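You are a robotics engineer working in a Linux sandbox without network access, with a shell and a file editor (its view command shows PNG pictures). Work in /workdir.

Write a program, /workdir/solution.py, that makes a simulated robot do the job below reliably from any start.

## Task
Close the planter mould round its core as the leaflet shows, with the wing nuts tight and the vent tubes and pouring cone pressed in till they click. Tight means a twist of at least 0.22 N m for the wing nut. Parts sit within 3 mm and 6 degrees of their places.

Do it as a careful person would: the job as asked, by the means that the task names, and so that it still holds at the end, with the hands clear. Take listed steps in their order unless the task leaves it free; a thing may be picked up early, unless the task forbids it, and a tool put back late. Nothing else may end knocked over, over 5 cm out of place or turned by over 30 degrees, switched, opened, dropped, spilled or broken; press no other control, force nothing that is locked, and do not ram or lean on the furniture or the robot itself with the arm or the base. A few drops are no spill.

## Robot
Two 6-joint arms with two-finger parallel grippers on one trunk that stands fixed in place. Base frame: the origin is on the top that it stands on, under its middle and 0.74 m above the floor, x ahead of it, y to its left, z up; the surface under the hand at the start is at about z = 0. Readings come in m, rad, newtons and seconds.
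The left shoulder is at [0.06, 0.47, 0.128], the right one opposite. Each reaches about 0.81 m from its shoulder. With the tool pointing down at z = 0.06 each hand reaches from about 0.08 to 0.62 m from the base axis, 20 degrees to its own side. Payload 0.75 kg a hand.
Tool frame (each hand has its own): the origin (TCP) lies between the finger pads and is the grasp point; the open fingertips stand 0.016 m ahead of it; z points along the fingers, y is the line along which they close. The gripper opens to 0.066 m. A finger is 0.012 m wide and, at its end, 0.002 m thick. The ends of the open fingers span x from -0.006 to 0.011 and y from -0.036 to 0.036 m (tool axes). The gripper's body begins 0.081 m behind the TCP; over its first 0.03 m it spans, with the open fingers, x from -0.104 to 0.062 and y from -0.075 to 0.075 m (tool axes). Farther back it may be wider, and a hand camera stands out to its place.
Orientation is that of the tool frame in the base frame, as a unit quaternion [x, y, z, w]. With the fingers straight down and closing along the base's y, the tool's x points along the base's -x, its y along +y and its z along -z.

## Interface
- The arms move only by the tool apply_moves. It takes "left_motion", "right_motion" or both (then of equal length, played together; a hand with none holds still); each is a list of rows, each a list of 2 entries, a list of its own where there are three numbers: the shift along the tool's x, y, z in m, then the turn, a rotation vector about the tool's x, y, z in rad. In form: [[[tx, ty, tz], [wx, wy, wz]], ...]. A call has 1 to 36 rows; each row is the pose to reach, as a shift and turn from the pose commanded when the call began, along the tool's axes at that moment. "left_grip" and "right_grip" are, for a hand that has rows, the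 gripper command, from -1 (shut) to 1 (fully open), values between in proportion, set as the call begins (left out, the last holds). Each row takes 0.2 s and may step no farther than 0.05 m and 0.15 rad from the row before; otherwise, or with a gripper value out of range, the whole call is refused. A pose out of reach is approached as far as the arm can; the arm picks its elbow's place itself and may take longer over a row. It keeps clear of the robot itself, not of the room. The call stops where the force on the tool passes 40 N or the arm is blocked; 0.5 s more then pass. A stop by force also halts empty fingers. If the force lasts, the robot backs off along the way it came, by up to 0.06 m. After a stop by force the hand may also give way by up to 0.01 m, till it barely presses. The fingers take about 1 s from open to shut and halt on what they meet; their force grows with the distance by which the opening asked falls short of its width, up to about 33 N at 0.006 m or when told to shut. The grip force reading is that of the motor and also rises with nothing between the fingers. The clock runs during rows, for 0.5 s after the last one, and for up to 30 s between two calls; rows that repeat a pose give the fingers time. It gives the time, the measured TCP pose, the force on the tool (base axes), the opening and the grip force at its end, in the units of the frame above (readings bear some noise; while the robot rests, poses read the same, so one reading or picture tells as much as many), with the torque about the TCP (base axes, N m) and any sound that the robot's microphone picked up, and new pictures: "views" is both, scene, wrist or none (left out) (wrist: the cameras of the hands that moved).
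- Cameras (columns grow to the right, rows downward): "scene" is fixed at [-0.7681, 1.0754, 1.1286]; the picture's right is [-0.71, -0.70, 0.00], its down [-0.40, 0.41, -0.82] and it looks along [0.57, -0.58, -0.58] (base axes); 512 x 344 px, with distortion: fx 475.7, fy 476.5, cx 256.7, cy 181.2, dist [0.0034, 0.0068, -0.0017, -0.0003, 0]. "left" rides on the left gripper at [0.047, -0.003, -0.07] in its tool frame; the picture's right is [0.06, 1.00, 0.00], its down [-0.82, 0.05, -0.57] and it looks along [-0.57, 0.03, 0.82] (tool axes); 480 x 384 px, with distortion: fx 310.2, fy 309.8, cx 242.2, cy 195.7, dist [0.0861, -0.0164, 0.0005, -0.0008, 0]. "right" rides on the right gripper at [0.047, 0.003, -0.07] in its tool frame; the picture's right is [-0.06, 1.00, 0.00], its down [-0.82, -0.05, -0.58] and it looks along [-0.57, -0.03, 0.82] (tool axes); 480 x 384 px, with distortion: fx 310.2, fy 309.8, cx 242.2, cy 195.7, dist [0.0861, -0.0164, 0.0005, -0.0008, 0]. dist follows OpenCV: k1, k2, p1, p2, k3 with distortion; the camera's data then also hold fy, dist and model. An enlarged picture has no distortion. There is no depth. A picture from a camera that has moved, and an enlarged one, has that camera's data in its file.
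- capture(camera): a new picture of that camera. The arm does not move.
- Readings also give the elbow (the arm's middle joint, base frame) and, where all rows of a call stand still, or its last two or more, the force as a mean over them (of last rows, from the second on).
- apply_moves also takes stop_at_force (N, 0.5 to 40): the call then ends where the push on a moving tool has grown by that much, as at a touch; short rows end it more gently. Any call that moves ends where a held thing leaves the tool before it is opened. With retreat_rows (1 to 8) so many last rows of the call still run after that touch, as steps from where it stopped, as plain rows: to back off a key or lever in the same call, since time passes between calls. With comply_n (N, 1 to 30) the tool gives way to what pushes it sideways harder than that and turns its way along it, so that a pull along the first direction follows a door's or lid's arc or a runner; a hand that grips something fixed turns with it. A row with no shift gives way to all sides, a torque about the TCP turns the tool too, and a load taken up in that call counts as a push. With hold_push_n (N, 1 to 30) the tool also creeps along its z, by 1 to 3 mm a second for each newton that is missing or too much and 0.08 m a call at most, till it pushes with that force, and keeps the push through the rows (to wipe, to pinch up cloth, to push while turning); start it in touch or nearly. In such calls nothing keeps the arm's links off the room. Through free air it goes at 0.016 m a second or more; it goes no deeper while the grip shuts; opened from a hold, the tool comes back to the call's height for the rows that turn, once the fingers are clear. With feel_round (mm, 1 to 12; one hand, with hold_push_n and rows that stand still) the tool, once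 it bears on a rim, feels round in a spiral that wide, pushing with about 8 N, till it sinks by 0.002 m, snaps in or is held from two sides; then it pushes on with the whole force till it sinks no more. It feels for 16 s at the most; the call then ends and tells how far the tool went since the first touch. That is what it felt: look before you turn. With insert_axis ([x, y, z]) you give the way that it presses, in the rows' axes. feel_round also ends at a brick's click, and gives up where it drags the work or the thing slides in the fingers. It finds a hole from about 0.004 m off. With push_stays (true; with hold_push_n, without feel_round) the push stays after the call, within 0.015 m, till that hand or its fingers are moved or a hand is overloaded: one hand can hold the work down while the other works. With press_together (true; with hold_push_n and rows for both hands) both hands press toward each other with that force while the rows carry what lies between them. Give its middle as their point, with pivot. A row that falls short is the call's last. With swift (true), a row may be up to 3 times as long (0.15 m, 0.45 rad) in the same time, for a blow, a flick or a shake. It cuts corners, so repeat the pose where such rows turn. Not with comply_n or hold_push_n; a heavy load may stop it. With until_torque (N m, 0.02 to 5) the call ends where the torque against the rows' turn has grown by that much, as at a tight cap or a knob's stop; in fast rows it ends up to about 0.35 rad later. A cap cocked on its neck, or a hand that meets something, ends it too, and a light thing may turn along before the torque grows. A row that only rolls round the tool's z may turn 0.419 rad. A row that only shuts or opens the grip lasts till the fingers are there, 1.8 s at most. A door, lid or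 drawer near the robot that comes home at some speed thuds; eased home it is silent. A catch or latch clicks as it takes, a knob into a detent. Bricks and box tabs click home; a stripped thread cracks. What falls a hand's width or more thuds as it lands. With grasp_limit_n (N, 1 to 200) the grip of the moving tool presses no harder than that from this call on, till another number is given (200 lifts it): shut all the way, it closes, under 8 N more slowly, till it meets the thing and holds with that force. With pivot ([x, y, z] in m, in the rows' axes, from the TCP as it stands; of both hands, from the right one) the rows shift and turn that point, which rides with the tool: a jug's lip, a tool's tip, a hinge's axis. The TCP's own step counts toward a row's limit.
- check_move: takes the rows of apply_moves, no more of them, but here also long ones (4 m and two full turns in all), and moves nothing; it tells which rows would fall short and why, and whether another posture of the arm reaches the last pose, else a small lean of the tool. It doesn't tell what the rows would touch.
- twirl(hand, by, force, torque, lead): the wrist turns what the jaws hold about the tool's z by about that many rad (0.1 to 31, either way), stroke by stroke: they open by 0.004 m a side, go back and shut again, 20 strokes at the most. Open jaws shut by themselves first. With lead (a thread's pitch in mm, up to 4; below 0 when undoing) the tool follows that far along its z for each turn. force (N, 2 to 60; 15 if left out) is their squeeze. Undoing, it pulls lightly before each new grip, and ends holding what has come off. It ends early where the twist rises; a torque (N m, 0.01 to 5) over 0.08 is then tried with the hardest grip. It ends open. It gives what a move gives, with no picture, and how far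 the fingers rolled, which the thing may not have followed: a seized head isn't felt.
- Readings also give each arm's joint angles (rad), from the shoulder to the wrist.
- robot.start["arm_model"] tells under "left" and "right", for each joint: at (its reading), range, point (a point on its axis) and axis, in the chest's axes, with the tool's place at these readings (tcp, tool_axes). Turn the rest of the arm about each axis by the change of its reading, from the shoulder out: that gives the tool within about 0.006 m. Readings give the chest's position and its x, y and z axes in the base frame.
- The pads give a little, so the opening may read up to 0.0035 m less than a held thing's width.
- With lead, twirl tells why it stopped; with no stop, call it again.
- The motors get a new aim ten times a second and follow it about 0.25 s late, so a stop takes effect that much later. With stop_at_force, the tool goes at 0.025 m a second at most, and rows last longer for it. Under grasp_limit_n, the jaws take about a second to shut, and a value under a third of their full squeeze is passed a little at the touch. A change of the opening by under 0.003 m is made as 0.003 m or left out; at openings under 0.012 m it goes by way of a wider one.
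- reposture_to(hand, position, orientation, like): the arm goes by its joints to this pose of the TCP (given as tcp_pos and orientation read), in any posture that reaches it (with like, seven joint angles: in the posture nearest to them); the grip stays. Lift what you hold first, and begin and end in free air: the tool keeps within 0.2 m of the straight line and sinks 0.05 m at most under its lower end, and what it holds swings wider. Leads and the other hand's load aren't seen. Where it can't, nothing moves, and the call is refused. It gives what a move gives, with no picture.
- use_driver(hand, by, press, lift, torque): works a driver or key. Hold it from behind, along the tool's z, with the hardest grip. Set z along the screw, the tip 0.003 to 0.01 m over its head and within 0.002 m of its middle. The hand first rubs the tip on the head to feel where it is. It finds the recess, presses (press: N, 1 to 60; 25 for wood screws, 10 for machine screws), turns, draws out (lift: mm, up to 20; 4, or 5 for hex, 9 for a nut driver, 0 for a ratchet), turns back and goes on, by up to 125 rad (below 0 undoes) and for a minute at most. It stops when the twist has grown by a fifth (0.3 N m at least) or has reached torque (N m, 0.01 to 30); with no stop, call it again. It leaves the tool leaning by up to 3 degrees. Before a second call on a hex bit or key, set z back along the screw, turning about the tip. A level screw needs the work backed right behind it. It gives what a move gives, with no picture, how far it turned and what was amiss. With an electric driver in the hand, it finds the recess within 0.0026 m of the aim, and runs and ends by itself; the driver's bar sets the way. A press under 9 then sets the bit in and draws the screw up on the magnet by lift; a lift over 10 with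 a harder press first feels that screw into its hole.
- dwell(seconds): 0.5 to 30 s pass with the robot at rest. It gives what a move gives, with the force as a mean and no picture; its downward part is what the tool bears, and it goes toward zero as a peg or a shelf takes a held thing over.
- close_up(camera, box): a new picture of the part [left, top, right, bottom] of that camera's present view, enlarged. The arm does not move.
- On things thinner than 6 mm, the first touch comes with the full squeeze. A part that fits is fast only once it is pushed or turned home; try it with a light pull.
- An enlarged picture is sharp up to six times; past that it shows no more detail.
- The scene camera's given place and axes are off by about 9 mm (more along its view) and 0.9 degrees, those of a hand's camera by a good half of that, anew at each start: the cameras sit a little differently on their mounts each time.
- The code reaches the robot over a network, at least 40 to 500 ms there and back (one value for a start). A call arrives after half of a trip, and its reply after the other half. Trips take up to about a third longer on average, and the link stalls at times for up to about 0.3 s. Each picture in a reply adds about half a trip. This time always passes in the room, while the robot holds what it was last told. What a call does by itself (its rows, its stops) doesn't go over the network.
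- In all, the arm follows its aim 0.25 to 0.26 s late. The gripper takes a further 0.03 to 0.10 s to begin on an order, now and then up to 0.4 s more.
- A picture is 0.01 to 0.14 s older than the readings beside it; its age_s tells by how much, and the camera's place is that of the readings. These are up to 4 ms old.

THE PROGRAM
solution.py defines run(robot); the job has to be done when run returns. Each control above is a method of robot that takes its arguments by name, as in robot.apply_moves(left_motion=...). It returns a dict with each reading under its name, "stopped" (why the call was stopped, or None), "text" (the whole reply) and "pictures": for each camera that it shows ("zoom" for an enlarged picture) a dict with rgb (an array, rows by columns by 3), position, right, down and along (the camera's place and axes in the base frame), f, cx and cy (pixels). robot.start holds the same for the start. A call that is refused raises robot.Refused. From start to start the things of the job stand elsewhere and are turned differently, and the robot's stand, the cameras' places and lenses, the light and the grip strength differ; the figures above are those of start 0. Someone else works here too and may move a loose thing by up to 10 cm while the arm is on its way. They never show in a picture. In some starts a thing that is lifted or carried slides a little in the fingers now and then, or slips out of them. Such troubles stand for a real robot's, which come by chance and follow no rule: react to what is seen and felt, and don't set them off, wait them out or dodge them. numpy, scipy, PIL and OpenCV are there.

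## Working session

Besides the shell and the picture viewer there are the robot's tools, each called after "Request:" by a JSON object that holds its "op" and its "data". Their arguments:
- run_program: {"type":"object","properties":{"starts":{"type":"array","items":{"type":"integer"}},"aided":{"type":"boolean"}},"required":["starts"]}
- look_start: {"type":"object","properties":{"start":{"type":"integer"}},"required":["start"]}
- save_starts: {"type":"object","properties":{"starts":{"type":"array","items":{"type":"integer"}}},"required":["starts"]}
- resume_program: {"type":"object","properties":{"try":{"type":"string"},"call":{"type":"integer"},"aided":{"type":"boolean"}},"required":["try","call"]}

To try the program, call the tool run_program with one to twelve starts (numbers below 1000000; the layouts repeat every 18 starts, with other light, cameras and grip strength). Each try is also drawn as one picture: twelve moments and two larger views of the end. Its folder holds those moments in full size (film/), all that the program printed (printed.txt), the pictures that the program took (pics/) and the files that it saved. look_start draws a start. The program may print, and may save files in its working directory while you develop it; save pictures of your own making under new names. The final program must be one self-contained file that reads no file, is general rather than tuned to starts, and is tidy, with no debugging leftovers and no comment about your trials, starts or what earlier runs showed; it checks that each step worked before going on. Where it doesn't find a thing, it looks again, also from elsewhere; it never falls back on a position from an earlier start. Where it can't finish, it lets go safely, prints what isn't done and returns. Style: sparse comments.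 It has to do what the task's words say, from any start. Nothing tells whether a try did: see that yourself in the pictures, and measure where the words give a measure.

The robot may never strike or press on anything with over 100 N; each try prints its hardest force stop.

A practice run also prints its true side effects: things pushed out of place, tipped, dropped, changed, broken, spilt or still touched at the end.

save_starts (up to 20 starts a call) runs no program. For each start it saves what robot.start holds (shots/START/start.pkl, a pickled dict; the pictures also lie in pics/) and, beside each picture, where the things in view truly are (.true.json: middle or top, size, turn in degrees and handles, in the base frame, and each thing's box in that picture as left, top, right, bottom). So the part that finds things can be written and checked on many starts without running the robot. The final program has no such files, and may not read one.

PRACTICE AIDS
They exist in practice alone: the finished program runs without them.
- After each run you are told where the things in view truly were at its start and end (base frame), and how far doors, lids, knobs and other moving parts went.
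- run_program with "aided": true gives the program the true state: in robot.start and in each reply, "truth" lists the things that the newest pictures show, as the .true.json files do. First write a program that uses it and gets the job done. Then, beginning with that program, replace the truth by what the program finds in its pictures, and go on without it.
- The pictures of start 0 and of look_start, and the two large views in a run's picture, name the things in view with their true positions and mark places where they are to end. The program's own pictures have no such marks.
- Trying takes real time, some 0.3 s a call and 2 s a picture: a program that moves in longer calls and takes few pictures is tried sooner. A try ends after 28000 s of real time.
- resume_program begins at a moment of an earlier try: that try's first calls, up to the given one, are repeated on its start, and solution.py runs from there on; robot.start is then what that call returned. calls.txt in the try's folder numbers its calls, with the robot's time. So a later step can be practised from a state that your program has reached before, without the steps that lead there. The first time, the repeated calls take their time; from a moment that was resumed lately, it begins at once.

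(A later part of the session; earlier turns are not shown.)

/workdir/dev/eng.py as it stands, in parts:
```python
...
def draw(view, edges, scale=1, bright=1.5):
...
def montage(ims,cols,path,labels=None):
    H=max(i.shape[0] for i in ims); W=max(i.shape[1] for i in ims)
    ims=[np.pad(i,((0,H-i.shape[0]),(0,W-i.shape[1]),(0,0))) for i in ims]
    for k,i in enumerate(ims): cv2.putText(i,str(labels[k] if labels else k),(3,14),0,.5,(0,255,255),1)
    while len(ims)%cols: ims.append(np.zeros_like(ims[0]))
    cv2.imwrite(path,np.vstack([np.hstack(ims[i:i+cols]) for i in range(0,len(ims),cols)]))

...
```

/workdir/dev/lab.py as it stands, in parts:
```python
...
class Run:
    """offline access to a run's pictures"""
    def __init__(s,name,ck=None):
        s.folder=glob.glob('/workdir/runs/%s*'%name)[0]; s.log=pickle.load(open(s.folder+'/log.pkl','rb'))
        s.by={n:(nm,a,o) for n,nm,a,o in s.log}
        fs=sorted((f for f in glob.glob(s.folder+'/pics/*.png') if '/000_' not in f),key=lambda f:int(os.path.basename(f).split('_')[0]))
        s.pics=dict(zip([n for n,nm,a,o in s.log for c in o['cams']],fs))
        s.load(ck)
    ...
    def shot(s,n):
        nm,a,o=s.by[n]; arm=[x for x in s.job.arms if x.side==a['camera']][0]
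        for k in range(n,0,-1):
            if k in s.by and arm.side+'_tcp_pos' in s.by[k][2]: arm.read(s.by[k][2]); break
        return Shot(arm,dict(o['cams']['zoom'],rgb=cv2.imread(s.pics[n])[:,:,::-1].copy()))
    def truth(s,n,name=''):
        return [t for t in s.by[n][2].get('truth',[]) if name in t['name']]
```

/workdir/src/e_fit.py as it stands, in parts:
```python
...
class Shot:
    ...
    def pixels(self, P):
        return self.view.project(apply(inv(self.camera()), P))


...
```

```bash
cd /workdir; awk '/step 7 wing nut call/{f=1} f' runs/041_start1/o.txt | cut -c1-170 | sed -n '10,60p' ; echo ------; awk '/wing nut call/{f=1} f' runs/041_start10/o.txt | grep -v -E "stroke|mould|plans" | cut -c1-170 | head -120
```

```text
  relay (np.float64(3.4), 'right', array([ 100. , -221.4,    9.2,    0. ,  127.3,  127.3]))
  take wing nut right [ 0.555 -0.314 0.009] [ 0.26 -0.97 -0. ] inf
  locate ['0.81/113', '0.80/103', '0.81/105', '0.79/120', '0.76/120', '0.73/98', '0.75/120'] [ 2.7 1.7 -0.3 4. -4.9 -5.5]
  at [ 0.9 1.2 -1.4 -0.7 0.5 0.1]
  gap 0.0106 29.2
  plans [np.float64(1.2)] [48]
  take wing nut left [ 0.1 -0.21 0.009] [-0. -0.87 -0.5 ] 0
  locate ['0.73/120', '0.72/120', '0.73/120', '0.75/120', '0.40/120', '0.72/120', '0.39/120'] [ -1.1 -1. 0.7 0. -19.1 -0.1]
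  plans [np.float64(1.2)] [49]
  take wing nut left [ 0.099 -0.211 0.01 ] [-0. -0.87 -0.5 ] 0
  locate ['0.53/120', '0.75/120', '0.74/120', '0.74/120', '0.45/120', '0.76/120', '0.42/120'] [ -1. 1.3 0.2 0.9 -19.8 5.8]
  plans [np.float64(2.0)] [46]
  take wing nut left [ 0.098 -0.209 0.011] [-0. -0.87 -0.5 ] 0
  go left [-1.53 0.78 0.99 0.04 0.86 -0.07] gap 6 3
  locate ['0.53/120', '0.50/120', '0.50/120', '0.50/120', '0.49/120', '0.44/120', '0.44/120'] [ 3.7 8.6 -1. 0.5 -8.4 7.5]
  plans [inf] [44]
  relay (np.float64(1.3), 'right', array([ 100. , -221.4,    9.2,    0. ,  127.3,  127.3]))
  take wing nut right [ 0.102 -0.2 0.01 ] [ 0. -1. 0.] 8
  locate ['0.48/120', '0.36/116', '0.45/120', '0.47/120', '0.49/120', '0.39/120', '0.43/120'] [-0.8 -6. -1.1 -4.8 27.3 -8.6]
  plans [inf] [45]
  relay (np.float64(1.3), 'right', array([ 100. , -221.4,    9.2,    0. ,  127.3,  127.3]))
  take wing nut right [ 0.101 -0.206 0.009] [ 0. -1. 0.] 8
  locate ['0.49/112', '0.53/120', '0.45/120', '0.50/120', '0.50/120', '0.51/120', '0.50/120'] [ 0.1 0.2 -0.7 -1.8 8. 0.9]
  plans [inf] [44]
  relay (np.float64(1.4), 'right', array([ 100. , -221.4,    9.2,    0. ,  127.3,  127.3]))
  take wing nut right [ 0.101 -0.206 0.008] [ 0. -1. 0.] 8
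  locate ['0.51/120', '0.51/120', '0.46/120', '0.51/120', '0.49/120', '0.54/120', '0.51/120'] [ -1.4 1. -0.4 0.4 -16.2 -9.6]
  plans [np.float64(1.9)] [46]
  take wing nut left [ 0.1 -0.205 0.007] [-0. -0.87 -0.5 ] 0
  locate ['0.54/60', '0.50/120', '0.41/120', '0.42/120', '0.36/109', '0.42/99', '0.51/120', '0.47/120'] [ 2.1 2.4 -0.1 2.9 -16.2 20.7]
  plans [inf] [42]
  relay (np.float64(1.6), 'right', array([ 100. , -221.4,    9.2,    0. ,  127.3,  127.3]))
  take wing nut right [ 0.102 -0.202 0.007] [ 0. -1. 0.] 8
  locate ['0.48/120', '0.45/120', '0.48/120', '0.48/120', '0.48/120', '0.47/120', '0.52/120'] [-0.6 -1.7 -0.1 -7.9 29.6 -9.3]
  TROUBLE a wing nut could not be picked up
  plans [inf] [43]
  relay (np.float64(1.8), 'right', array([ 100. , -221.4,    9.2,    0. ,  127.3,  127.3]))
  take wing nut right [ 0.101 -0.204 0.006] [ 0. -1. 0.] 8
  locate ['0.46/113', '0.48/115', '0.44/120', '0.51/120', '0.47/120', '0.53/119', '0.48/120'] [ -1.1 0.9 -0.1 -0.4 -15.5 -10.1]
  plans [np.float64(2.5)] [45]
  take wing nut left [ 0.1 -0.203 0.006] [-0. -0.87 -0.5 ] 0
  locate ['0.51/54', '0.50/120', '0.49/120', '0.52/120', '0.40/106', '0.44/98', '0.44/120', '0.50/120'] [-0.5 -0.5 0.3 -0.5 9.4 1.6]
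  plans [np.float64(2.5)] [44]
  take wing nut left [ 0.1 -0.204 0.007] [-0. -0.87 -0.5 ] 0
  locate ['0.54/43', '0.53/120', '0.54/120', '0.45/120', '0.45/120', '0.50/120', '0.52/120'] [ 0.7 -0.2 1.2 -2.9 1.2 3.2]
  plans [inf] [3]
  relay (np.float64(1.4), 'right', array([ 100. , -221.4,    9.2,    0. ,  127.3,  127.3]))
  take wing nut right [ 0.1 -0.203 0.009] [ 0. -1. 0.] 8
  locate ['0.51/120', '0.52/120', '0.52/120', '0.48/120', '0.48/120', '0.46/120', '0.51/120'] [ 0.5 3.7 -0.7 0.4 2. 2.1]
  at [-0.5 0.6 0.5 -0.1 -0.2 -0.2]
  gap 0.0389 28.9
------
== step 5 wing nut call 339 t=684
  take wing nut right [ 0.322 -0.136 0.009] [-0. -0.97 -0.26] 0
  locate ['0.67/120', '0.66/120', '0.67/120', '0.68/120', '0.67/120', '0.64/120', '0.65/120'] [-0.2 -0.2 -1. -3.7 -2.4 1. ]
  at [1.1 0.6 0. 0. 0.1 0.1]
  gap 0.0388 26.0
  held 0.67/220 [ 1. -0.2 -1.3 -0.1 -0.4 0.1] 0.68/220 [ 1.8 -0.2 -2.7 -0.5 -0.3 -0.2]
  off [ -1.9 -1.1 -13.6] [0.8 0. 0.5]
  held 0.66/220 [ 1.1 -0.2 -1.4 -0.2 -0.3 -0.2] 0.66/220 [ 1.8 -0.2 -2.8 -0.4 0. -0.1]
  off [-0.7 -0.4 -0.3] [-0.1 -0.1 0.4]
  height [ 1.2 -0.1 0.4] [-8.7 -6.2 4.2]
   [352 apply_moves]  the right tool went since the first touch: [0.0002, 0.0003, -0.0013]
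  height [ 1.6 0.4 -8.2] [8.8 4.5 7.7]
  examine 0.55/220 [0.4 0.7 9.1 0.6 0.5 0.6] 0.55/220 [ 0.7 0.5 9.9 0.8 -0.5 0.2]
   [386 apply_moves] stopped in row 10 (left hand): the torque grew by the amount asked; the commanded pose is now the measured one stopped in row 10 (left hand): the tor
  twist -0.05 -0.0 [ 7.6 -11. 2.3] [-2.5 1.5 0.1]
  twist 0.12 0.05 [-2.7 3.8 -2.3] [-1.9 0.4 0.2]
  twist 0.19 0.12 [-8.6 12.3 -5.2] [-1.2 0.4 -1.5]
  twist 0.38 0.18 [-7. 9.7 -3.5] [-0.9 1. -1.9]
  twist 1.2 0.23 [-3.9 0.3 0. ] [-0.9 1.1 -1.9]
  examine 0.30/220 [ 0.9 1.4 0.4 -9.8 1.2 136.6] 0.49/187 [ -1.3 5.8 0.5 12.3 -8.7 136.3]
  TROUBLE a wing nut did not sit right
  take wing nut left [0.366 0.02 0.128] [ 0. -0. -1.] 0
  examine 0.35/211 [-0.1 0.4 -0.9 -4.8 0.3 -0.1] 0.61/220 [-4.4 3.8 1.5 1.4 10.5 -3.7]
  take wing nut left [0.365 0.024 0.128] [-0. -0.26 -0.97] 0.2
  examine 0.62/220 [0. 0.4 2.7 1.4 1.3 0. ] 0.61/220 [0. 0.4 3.3 1.6 1.4 0. ]
  at [ 0. 0.9 0.9 -0.3 0. 0.3]
  gap 0.0388 25.8
   [405 apply_moves] stopped in row 4 (left hand): the held thing left the tool; the commanded pose is now the measured one stopped in row 4 (left hand): the held thing l
  TROUBLE a wing nut went missing
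  found wing nut 0.57 (0.49,0.03)|0.45 (0.44,-0.09)|0.44 (0.41,0.01)|0.26 (0.37,-0.11)
  take wing nut right [0.491 0.034 0.011] [-0. -0.5 -0.87] 0.8
  locate ['0.19/107', '0.16/120', '0.03/120', '0.04/120', '0.17/99', '0.21/96', '0.04/120', '0.03/120'] [ 16.9 26.1 0. 0. -0.1 -128.4]
  TROUBLE a wing nut went missing
  found wing nut 0.44 (0.44,-0.09)|0.41 (0.41,0.18)|0.40 (0.30,-0.13)
  found wing nut 0.60 (0.61,-0.22)|0.53 (0.01,0.07)|0.51 (0.13,0.20)|0.45 (0.44,-0.09)
  take wing nut right [ 0.607 -0.219 0.009] [-0. -0.87 -0.5 ] 0
  locate ['0.53/117', '0.38/120', '0.49/120', '0.68/120', '0.50/112', '0.43/120', '0.51/118'] [ 0.3 5.1 -0.3 -3.9 -5.4 -30.8]
  take wing nut right [ 0.213 -0.47 0.009] [-0. -0.87 -0.5 ] 0
  locate ['0.69/120', '0.67/120', '0.67/120', '0.67/120', '0.65/120', '0.65/120', '0.45/120'] [-1.5 -1.4 -0.1 -2.1 -0.6 -1.8]
  at [-0.8 0.9 -0.4 -0.3 0.9 -0.6]
  gap 0.0388 26.5
  held 0.61/220 [ 1.2 -0.1 -0.6 0. 0.9 0. ] 0.63/220 [ 1.6 0. -1.6 0.3 1.3 0.1]
  off [-1.9 -2.9 -7.2] [-0.4 -0.7 -0.1]
  held 0.58/220 [ 1.1 -0.1 -0.4 0. 0.8 0.1] 0.59/220 [ 1.5 -0.1 -1.4 0.1 1.2 0.5]
  off [-1.5 1.1 -0.7] [-0.6 -0.4 0.2]
  height [ 1.6 -0.1 7.4] [ 0.3 -2.3 10.8]
   [468 apply_moves]  the right tool went since the first touch: [0.0002, 0.001, -0.0012]
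  height [ 1.8 0.9 -0.8] [-6. -4.5 5.9]
  held 0.56/220 [ 2. -0.2 -0.7 -0.2 -1.1 0.2] 0.59/220 [ 3. -0.1 -2.1 -0.1 -2.1 0.4]
  off [-1.2 -0.1 0.1] [ 2.9 0.5 -0.7]
  held 0.59/220 [ 2. -0.2 -0.6 -0.3 -1.1 0.3] 0.60/220 [ 3.1 -0.2 -2.3 -0.7 -2. 0.3]
  off [-1. 0.8 0. ] [-0.4 -0.2 -0.3]
  height [ 1.1 -0.3 6.7] [ 2.7 -1.7 8.8]
   [484 apply_moves]  the right tool went since the first touch: [-0.0002, 0.0011, -0.0017]
  height [ 1. 0.9 -2.2] [5. 4. 7.8]
  held 0.57/220 [ 3.1 -0.2 -0.8 -0.1 -1.1 0.3] 0.62/220 [ 4.4 -0.2 -2.7 -0.8 -2.6 0.2]
  off [-0.9 0.2 0.1] [ 0.7 -0.9 1. ]
  held 0.58/220 [ 3. -0.2 -0.8 -0.3 -1.2 0.2] 0.62/220 [ 4.4 -0.1 -2.8 -0.4 -2.4 0.4]
  off [ 0.2 0.4 -1.6] [-0.2 0.8 0.2]
  height [ 0.8 -0.1 6.2] [-3.1 -5.6 7.5]
   [495 apply_moves]  the right tool went since the first touch: [0.0014, 0.0015, -0.0025]
  height [ 2. 1.5 -3.3] [1.7 5.9 7.6]
  held 0.49/220 [ 4.5 -0.1 -0.9 -0.2 1.2 0.7] 0.59/220 [ 6. -0.2 -3.7 -0.3 0.6 1.3]
  off [-1.1 2.1 -2. ] [-0.7 -3.3 -3.3]
  held 0.61/220 [ 0. 0. 0.1 -0.1 0. -0.2] 0.62/220 [ 0. -0.1 0.1 -0.4 -0.3 -0.2]
  off [-1.4 1.5 -1.6] [-0.2 0.1 0.3]
  height [ 1.4 -0.5 7.8] [ 0.6 -5.4 11.8]
   [511 apply_moves]  the right tool went since the first touch: [-0.0002, 0.0032, -0.0025]
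  height [ 1.2 3.2 -1.8] [ 0.7 -0.3 9.2]
  TROUBLE the wing nut did not go in
  held 0.45/220 [ 0.9 -0.2 0.1 0.3 -3.8 -0.3] 0.68/220 [ 3.2 0.2 -2. 1.1 -10.7 -0.6]
  take wing nut right [ 0.34 -0.06 0.009] [-0. -0.87 -0.5 ] 0
  locate ['0.44/110', '0.36/120', '0.41/120', '0.65/120', '0.42/116', '0.51/102', '0.51/120', '0.37/120'] [ -5.3 6.5 -0.2 -16.8 9. 1. ]
  take wing nut right [ 0.334 -0.053 0.009] [-0. -0.77 -0.64] 0.3
  locate ['0.68/120', '0.38/120', '0.59/120', '0.38/120', '0.53/120', '0.42/120', '0.52/120'] [-0.9 -4.1 0.2 17.9 -8.7 1.3]
  take wing nut right [ 0.333 -0.057 0.009] [-0. -0.77 -0.64] 0.3
  locate ['0.45/106', '0.43/120', '0.40/120', '0.40/120', '0.43/93', '0.39/108', '0.40/120', '0.36/120'] [-9.5 16. 0.2 7. 1.9 90.6]
  take wing nut right [ 0.294 -0.304 0.009] [-0. -0.97 -0.26] 0
  locate ['0.65/120', '0.65/120', '0.66/120', '0.69/120', '0.68/120', '0.68/120', '0.67/120'] [-0.1 -0.8 -1. -0.1 -2.2 -1.5]
  at [-0.5 0.8 0.2 0. -0.4 0.8]
  gap 0.0388 26.2
  held 0.60/220 [ 1.8 -0.1 -1.4 0.1 0.5 -0.4] 0.63/220 [ 2.5 -0.1 -2.6 0. 0.6 -0.6]
  off [ -2.3 0. -11.6] [-0.2 -0. -0.4]
  held 0.63/220 [ 1.9 -0.1 -1.4 0.2 0. -0.4] 0.63/220 [ 2.3 0. -2.2 0.2 0.1 -0.5]
  off [-0.8 -0.9 -0.8] [-0.4 -0.3 0.4]
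  height [ 0. -1.8 6.8] [-4.7 -6. 9.1]
   [558 apply_moves]  the right tool went since the first touch: [-0.0024, -0.0016, -0.0036]
  height [-2.1 -3.5 -4. ] [3.2 4.3 8.8]
   [560 apply_moves]  heard: thud
  examine 0.17/220 [ 0.5 0.9 7.4 -1.3 -0.4 -3.4] 0.28/161 [ -3.9 2.9 -6.3 -5.8 18.2 -23.3] 0.32/220 [-0.7 -0.5 5.1 2.6 0.4 18.4] 0.19/220 [-1. 1.2 6.1 -1.1 5.2 42.2] 0.16
   [568 apply_moves] stopped in row 8 (left hand): the torque grew by the amount asked; the commanded pose is now the measured one stopped in row 8 (left hand): the torqu
  twist -0.11 0.31 [ 5.8 -6.3 4.1] [-0.2 2.1 -3.6]
  twist 0.15 0.37 [ 4.5 -8. 3.2] [-0.8 2.4 -3. ]
  twist 0.16 0.44 [-0.2 -1.2 0.5] [ 0. 0.8 -2.8]
  twist 0.29 0.5 [-9.5 12.2 -6. ] [ 0.7 1. -2.6]
  twist 1.05 0.55 [-12.4 14.1 -6.8] [ 0.7 1.1 -2.7]
  examine 0.60/220 [ -0.7 0.1 0.9 2.1 -1.8 116. ] 0.60/220 [ -0.8 -0.2 1.7 1.5 -1.3 115.9]
== step 6 wing nut call 575 t=1203
  relay (np.float64(2.2), 'right', array([  90.1, -125.7,    9.2,   52.4,   90.7,   90.7]))
  take wing nut right [ 0.607 -0.214 0.009] [ 0. -0.87 -0.5 ] 8
  locate ['0.77/120', '0.75/120', '0.76/120', '0.70/120', '0.68/120', '0.71/120', '0.68/120'] [-1.7 -0.8 0.2 2.1 0.3 0.6]
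  at [ 0.2 -0.4 1.3 0.4 -0.3 -0.2]
  gap 0.0388 25.5
  held 0.53/220 [-0.1 -0.3 1.9 -0.2 -0.9 0.4] 0.54/220 [-0.4 -0.3 2.6 -0.2 -1.4 1.5]
  take wing nut left [ 0.1 -0.12 0.009] [-0. -0.77 -0.64] 0.3
  locate ['0.76/120', '0.79/120', '0.77/120', '0.40/120', '0.78/120', '0.38/120', '0.77/120'] [ 2.6 -0.5 -0.8 17.5 8.3 -0.5]
  take wing nut left [ 0.102 -0.121 0.008] [-0. -0.77 -0.64] 0.3
  locate ['0.47/120', '0.45/57', '0.39/120', '0.42/120', '0.42/120', '0.39/120', '0.36/120', '0.37/120'] [ 10.1 4.2 1.5 -12.2 -6.9 17.2]
  take wing nut left [ 0.112 -0.117 0.01 ] [-0. -0.77 -0.64] 0.3
  locate ['0.55/52', '0.46/120', '0.38/120', '0.37/120', '0.29/81', '0.32/118', '0.39/120', '0.39/120'] [-19.3 -5.7 -1.1 -0.3 9. 89.9]
  relay None
  TROUBLE no way was found to take a wing nut
  relay None
  TROUBLE no way was found to take a wing nut
  relay None
  TROUBLE no way was found to take a wing nut
  relay None
  TROUBLE no way was found to take a wing nut
  relay None
  TROUBLE no way was found to take a wing nut
```

```bash
cd /workdir; ls runs/041_start10 | grep "d_0[45]" | tr '\n' ' '; ls runs/041_start1 | grep -E "d_0(7[0-6]|9)" | tr '\n' ' '; cat dev/mont.py
```

```text
d_0415_l.jpg d_0445_l.jpg d_0448_l.jpg d_0454_m.jpg d_0461_m.jpg d_0471_m.jpg d_0477_m.jpg d_0487_m.jpg d_0493_m.jpg d_0498_m.jpg d_0504_m.jpg d_0523_l.jpg d_0530_l.jpg d_0536_l.jpg d_0538_l.jpg d_0544_m.jpg d_0551_m.jpg d_0564_m.jpg d_0564_x.jpg d_0575_m.jpg d_0575_x.jpg d_0579_l.jpg d_0595_l.jpg d_0702_l.jpg d_0716_l.jpg d_0723_l.jpg d_0730_l.jpg d_0737_l.jpg d_0743_l.jpg d_0750_l.jpg d_0756_l.jpg d_0761_m.jpg d_0768_m.jpg d_0902_l.jpg d_0909_l.jpg d_0916_l.jpg d_0919_l.jpg d_0924_l.jpg d_0929_l.jpg d_0935_l.jpg d_0938_l.jpg d_0944_l.jpg d_0950_l.jpg d_0957_l.jpg d_0960_l.jpg d_0972_l.jpg d_0978_l.jpg d_0985_l.jpg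 d_0990_l.jpg d_0997_l.jpg import sys,cv2,glob,numpy as np
# mont.py out cols width gain files...
out,cols,w,gain=sys.argv[1],int(sys.argv[2]),int(sys.argv[3]),float(sys.argv[4])
fs=sys.argv[5:]
ims=[]
for f in fs:
    im=cv2.imread(f); h=int(im.shape[0]*w/im.shape[1])
    im=cv2.resize(im,(w,h),interpolation=cv2.INTER_CUBIC if w>im.shape[1] else cv2.INTER_AREA)
    im=(255*(im/255.)**(1/gain)).astype(np.uint8)
    cv2.putText(im,f.split('/')[-1][:-4],(3,14),0,.5,(0,255,255),1)
    ims.append(im)
H=max(i.shape[0] for i in ims)
ims=[np.pad(i,((0,H-i.shape[0]),(0,0),(0,0))) for i in ims]
while len(ims)%cols: ims.append(np.zeros_like(ims[0]))
cv2.imwrite(out,np.vstack([np.hstack(ims[i:i+cols]) for i in range(0,len(ims),cols)]))
```

```bash
cd /workdir; cat > tmp/a.py <<'EOF'
import sys; sys.path.insert(0,'/workdir/dev')
from lab import *
ims=[]
r=Run('041_start1/')
for n in (716,723,737,924,950):
    sh=r.shot(n); ts=[t for t in r.truth(n,'nut')]
    t=min(ts,key=lambda t:norm(np.array(t['centre'][:2])-[.1,-.21])); print(n,{k:v for k,v in t.items() if k in('centre','tilt','yaw','size')})
    u,v=sh.pixels(np.array(t['centre'])).astype(int); im=draw(sh.view,[]); im=np.pad(im,((60,60),(60,60),(0,0)))[v:v+120,u:u+120]
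    ims.append(cv2.resize(im,(300,300),interpolation=cv2.INTER_CUBIC))
for n in (461,471,551): ims.append(cv2.resize(cv2.imread('runs/041_start10/d_%04d_m.jpg'%n),(375,300)))
montage(ims,4,'tmp/m.png')
EOF
sed -i "s|glob.glob('/workdir/runs/%s\*'%name)\[0\]|'/workdir/runs/'+name.strip('/')|" dev/lab.py; timeout 200 python tmp/a.py
```

```text
716 {'centre': [0.255, -0.311, 0.009], 'size': [0.04, 0.018, 0.023], 'yaw': -29.0, 'tilt': 90}Traceback (most recent call last):
  File "/workdir/tmp/a.py", line 9, in <module>
    ims.append(cv2.resize(im,(300,300),interpolation=cv2.INTER_CUBIC))
               ~~~~~~~~~~^^^^^^^^^^^^^^^^^^^^^^^^^^^^^^^^^^^^^^^^^^^^
cv2.error: OpenCV(4.12.0) /io/opencv/modules/imgproc/src/resize.cpp:4208: error: (-215:Assertion failed) !ssize.empty() in function 'resize'
```

View /workdir/tmp/m.png

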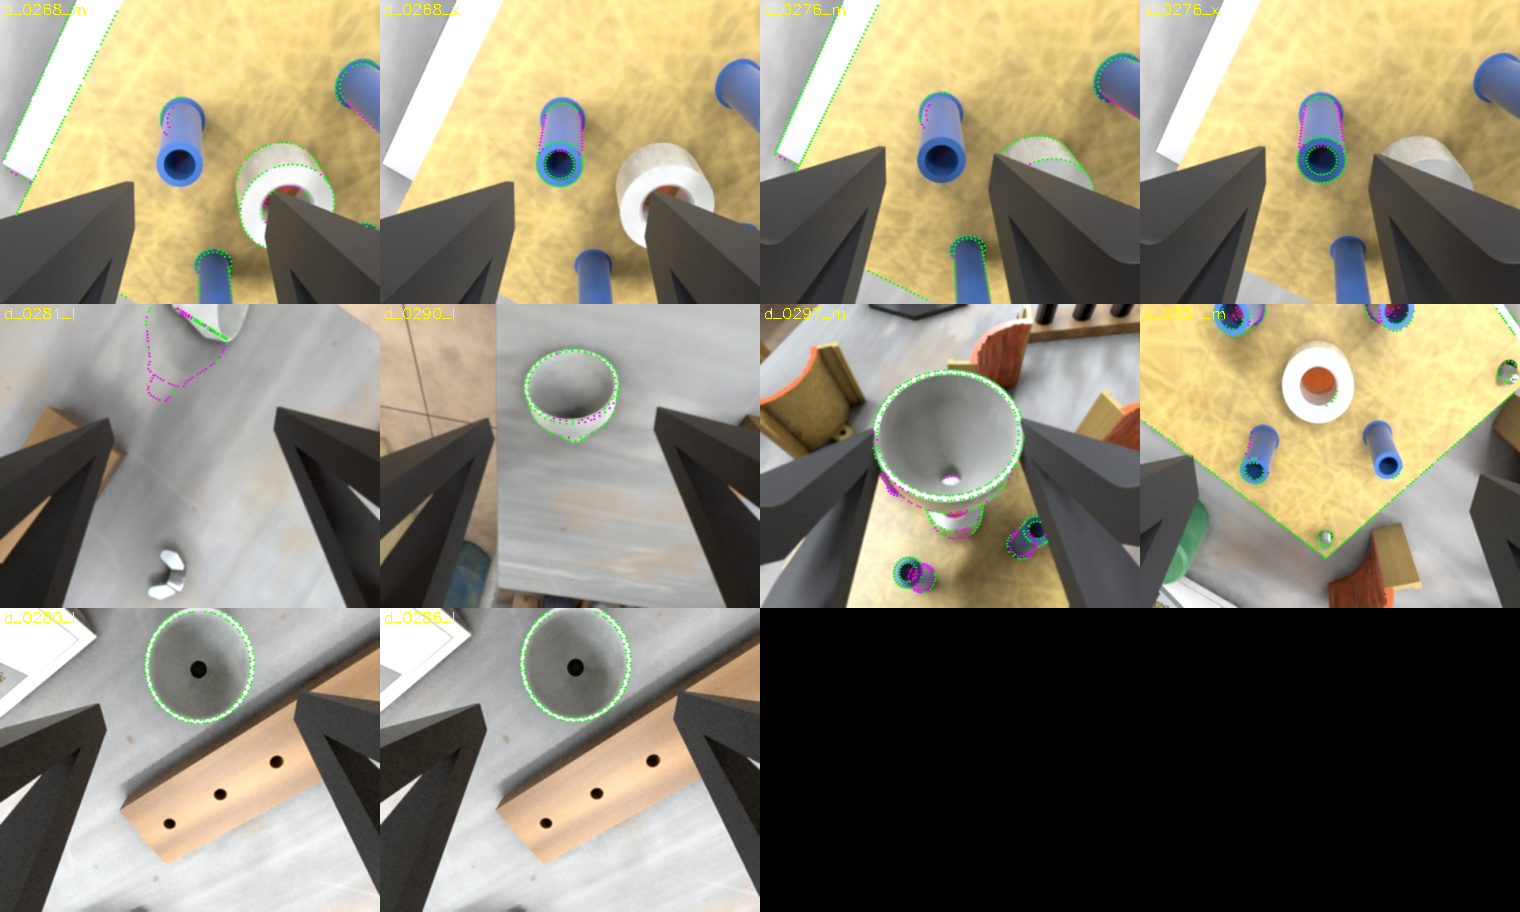

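```bash
cd /workdir; cat > tmp/a.py <<'EOF'
import sys; sys.path.insert(0,'/workdir/dev')
from lab import *
ims=[]
r=Run('041_start1/')
for n in (716,723,737,924,950):
    sh=r.shot(n); ts=[t for t in r.truth(n,'nut') if norm(np.array(t['centre'][:2])-[.1,-.21])<.05]; print(n,ts)
    u,v=sh.pixels(np.array([.1,-.21,.009])).astype(int); im=draw(sh.view,[]); im=np.pad(im,((70,70),(70,70),(0,0)))[v:v+140,u:u+140]
    ims.append(cv2.resize(im,(300,300),interpolation=cv2.INTER_CUBIC))
for n in (461,471,551): ims.append(cv2.resize(cv2.imread('runs/041_start10/d_%04d_m.jpg'%n),(375,300)))
montage(ims,4,'tmp/m.png')
EOF
timeout 200 python tmp/a.py
```

```text
716 []
723 []
737 []
924 [{'name': 'wing nut', 'centre': [0.099, -0.204, 0.007], 'size': [0.04, 0.018, 0.023], 'yaw': -175.0, 'tilt': 121, 'foot_top_z': [-0.006, 0.021]}]
950 [{'name': 'wing nut', 'centre': [0.099, -0.201, 0.007], 'size': [0.04, 0.018, 0.023], 'yaw': -176.0, 'tilt': 121, 'foot_top_z': [-0.006, 0.021]}]
```

View /workdir/tmp/m.png

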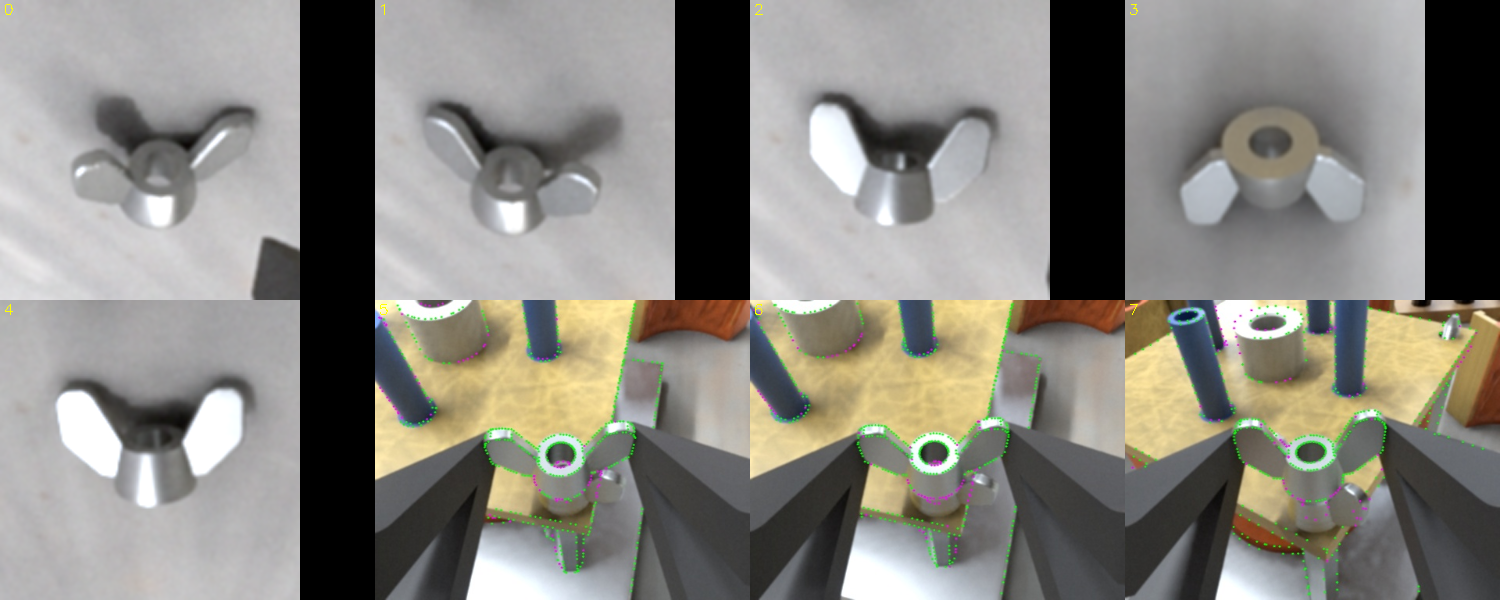

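```bash
cd /workdir; for s in 1 6 10; do echo "## $s"; awk '/vent tube call/{f=1} /cone call/{f=0} f' runs/041_start$s/o.txt | grep -E "^==|take|height|first touch|TROUBLE|pressed|snap" | sed -E 's/\[[0-9]+ apply_moves\] +the (left|right) tool went since the first touch:/felt/; s/ +/ /g; s/(height \[[^]]*\]).*/\1/; s/take vent tube //; s/(pressed [0-9]+).*/\1/; s/vent tube call.* t=/t=/' | tr '\n' ';' | sed 's/== step/\n/g' | cut -c1-520; echo; done
```

```text
## 1

 1 t=190; right [ 0.496 -0.283 0.006] [-0. -0.97 -0.26] 0; height [-0.4 0.6 1.4]; felt [0.0016, 0.0018, -0.0021]; height [ 1.4 3.7 -12.4]; pressed 16; [125 apply_moves] heard: snap; pressed 20;
 2 t=261; right [ 0.282 -0.151 0.006] [-0. -0.97 -0.26] 0; height [1.5 1.5 2.9]; [152 apply_moves] stopped in row 2 (right hand): it sank and bears again, or is held from two sides; the commanded pose is now the measured one the right tool went since the first touch: [-0.0022, -0.0036, -0.0062] | stopped in row 2 (right hand): it sank and bears again, or is held from two sides; the commanded pose is now the measured one; height [ -0.4 -1.5 -10.8]; pressed 16; [165 apply_moves] heard: snap; pressed 20;
 3 t=338; right [ 0.294 -0.458 0.006] [-0. -0.64 -0.77] 1; height [1.8 2.1 5.7]; felt [-0.0003, -0.0011, -0.0027]; height [ 1.6 1.2 -3.8]; height [-0.1 1.6 3.2]; [202 apply_moves] stopped in row 2 (right hand): it sank and bears again, or is held from two sides; the commanded pose is now the measured one the right tool went since the first touch: [0.0025, 0.0043, -0.0072] | stopped in row 2 (right hand): it sank and bears again, or is held from two sides; the commanded pose is now the measured one; height [ 2. 6.1 
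 4 t=802; TROUBLE a vent tube was not found; TROUBLE a vent tube was not found; TROUBLE a vent tube was not found; TROUBLE a vent tube was not found; TROUBLE a vent tube was not found; TROUBLE a vent tube was not found;
 4 wing nut call 642 t=1430; take wing nut right [ 0.332 -0.537 0.009] [-0. -0.97 -0.26] 0; take wing nut right [ 0.331 -0.541 0.009] [-0. -0.97 -0.26] 0; height [1.5 0.8 3.1]; felt [-0.0021, -0.0017, -0.0028]; height [-0.2 -1. -6.7];
 5 wing nut call 698 t=1579; take wing nut right [ 0.473 -0.094 0.009] [-0. -1. -0.] 0.3; take wing nut left [ 0.1 -0.21 0.009] [-0. -0.77 -0.64] 0.3; take wing nut left [ 0.099 -0.216 0.01 ] [-0. -0.77 -0.64] 0.3; take wing nut left [ 0.095 -0.213 0.011] [-0. -0.77 -0.64] 0.3; take wing nut left [ 0.1 -0.209 0.009] [-0. -0.87 -0.5 ] 0; take wing nut left [ 0.1 -0.208 0.01 ] [-0. -0.87 -0.5 ] 0; take wing nut left [ 0.1 -0.208 0.01 ] [-0. -0.87 -0.5 ] 0; take wing nut left [ 0.101 -0.209 0.011] [-0. -0.87 -0.5 ] 0;
 6 wing nut call 815 t=1844; take wing nut right [ 0.258 -0.308 0.009] [-0. -0.97 -0.26] 0; height [-0.5 1.2 1.6]; felt [-0.0003, 0.0, -0.0026]; height [-1.2 0.9 -8.9];
 7 wing nut call 877 t=2000; take wing nut right [ 0.555 -0.312 0.009] [ 0.24 -0.97 -0.09] inf; TROUBLE the fingers did not close on a wing nut; take wing nut right [ 0.555 -0.314 0.009] [ 0.26 -0.97 -0. ] inf; take wing nut left [ 0.1 -0.21 0.009] [-0. -0.87 -0.5 ] 0; take wing nut left [ 0.099 -0.211 0.01 ] [-0. -0.87 -0.5 ] 0; take wing nut left [ 0.098 -0.209 0.011] [-0. -0.87 -0.5 ] 0; take wing nut right [ 0.102 -0.2 0.01 ] [ 0. -1. 0.] 8; take wing nut right [ 0.101 -0.206 0.009] [ 0. -1. 0.] 8; take wing nu

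## 6

 1 t=196; right [ 0.427 -0.483 0.006] [-0. -0.97 -0.26] 0; height [-0.3 -0.6 -0.2]; felt [0.0001, 0.001, -0.0017]; height [ -0.1 1.1 -10.5]; pressed 16; [113 apply_moves] heard: snap; pressed 20;
 2 t=275; right [ 0.263 -0.319 0.006] [-0. -0.97 -0.26] 0; height [-1.3 -0. -0.2]; felt [0.001, 0.0014, -0.0011]; height [ 0. 1.7 -10. ]; [145 apply_moves] heard: snap; pressed 16;
 3 t=353; right [ 0.424 -0.045 0.006] [-0. -1. -0.] 0.3; left [ 0.13 -0.15 0.006] [-0. -0.97 -0.26] 0; height [-0.4 -0.2 -0.1]; felt [-0.0008, 0.0015, -0.0008]; height [-0.9 0.8 -9.6]; [195 apply_moves] heard: snap; pressed 16;
 4 t=470; right [ 0.525 -0.062 0.006] [ 0.13 -0.97 0.22] inf; left [ 0.13 -0.12 0.006] [-0. -0.97 -0.26] 0; right [ 0.124 -0.122 0.006] [-0. -1. -0.] 0.3; left [ 0.16 -0.21 0.006] [-0. -0.87 -0.5 ] 0; height [ 0.4 -2. 4.2]; [244 apply_moves] stopped in row 2 (left hand): it sank and bears again, or is held from two sides; the commanded pose is now the measured one the left tool went since the first touch: [-0.0011, 0.0003, -0.0049] | stopped in row 2 (left hand): it sank and bears again, or is held from two sides; 

## 10

 1 t=183; right [ 0.516 -0.21 0.006] [-0. -0.97 -0.26] 0; right [ 0.267 -0.379 0.006] [-0. -0.97 -0.26] 0; right [ 0.514 -0.21 0.005] [-0. 1. -0.] 0.3; height [ 1.8 -0.5 2.2]; [109 apply_moves] stopped in row 2 (right hand): it sank and bears again, or is held from two sides; the commanded pose is now the measured one the right tool went since the first touch: [-0.0022, -0.0021, -0.0059] | stopped in row 2 (right hand): it sank and bears again, or is held from two sides; the commanded pose is now the measured one; 
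 2 t=250; right [ 0.446 -0.059 0.006] [ 0. -1. -0.] inf; right [ 0.28 -0.09 0.006] [-0. -0.97 -0.26] 0; height [ 1. -0.6 -1.6]; felt [0.0013, 0.0018, -0.001]; height [ 2.4 2.2 -10.2]; pressed 16; pressed 20; [175 apply_moves] heard: snap; pressed 20;
 3 t=353; right [ 0.266 -0.381 0.006] [-0. -1. -0.] 0.3; left [ 0.25 -0.12 0.006] [-0. -0.87 -0.5 ] 0; height [0.5 0.2 3.2]; [210 apply_moves] stopped in row 2 (left hand): it sank and bears again, or is held from two sides; the commanded pose is now the measured one the left tool went since the first touch: [-0.0028, 0.0015, -0.0046] | stopped in row 2 (left hand): it sank and bears again, or is held from two sides; the commanded pose is now the measured one; height [-3.2 1.2 -9.4]; [221 apply_moves] heard: snap; 
 4 t=439; right [ 0.5 -0.006 0.006] [-0.13 -0.97 -0.22] inf; left [ 0.25 -0.12 0.006] [-0. -0.87 -0.5 ] 0; right [ 0.256 -0.111 0.007] [-0. -0.87 -0.5 ] 0; height [ 1.7 -0.3 3.1]; [261 apply_moves] stopped in row 2 (right hand): it sank and bears again, or is held from two sides; the commanded pose is now the measured one the right tool went since the first touch: [-0.0018, -0.0037, -0.005] | stopped in row 2 (right hand): it sank and bears again, or is held from two sides; the commanded pose is now the measured on
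```

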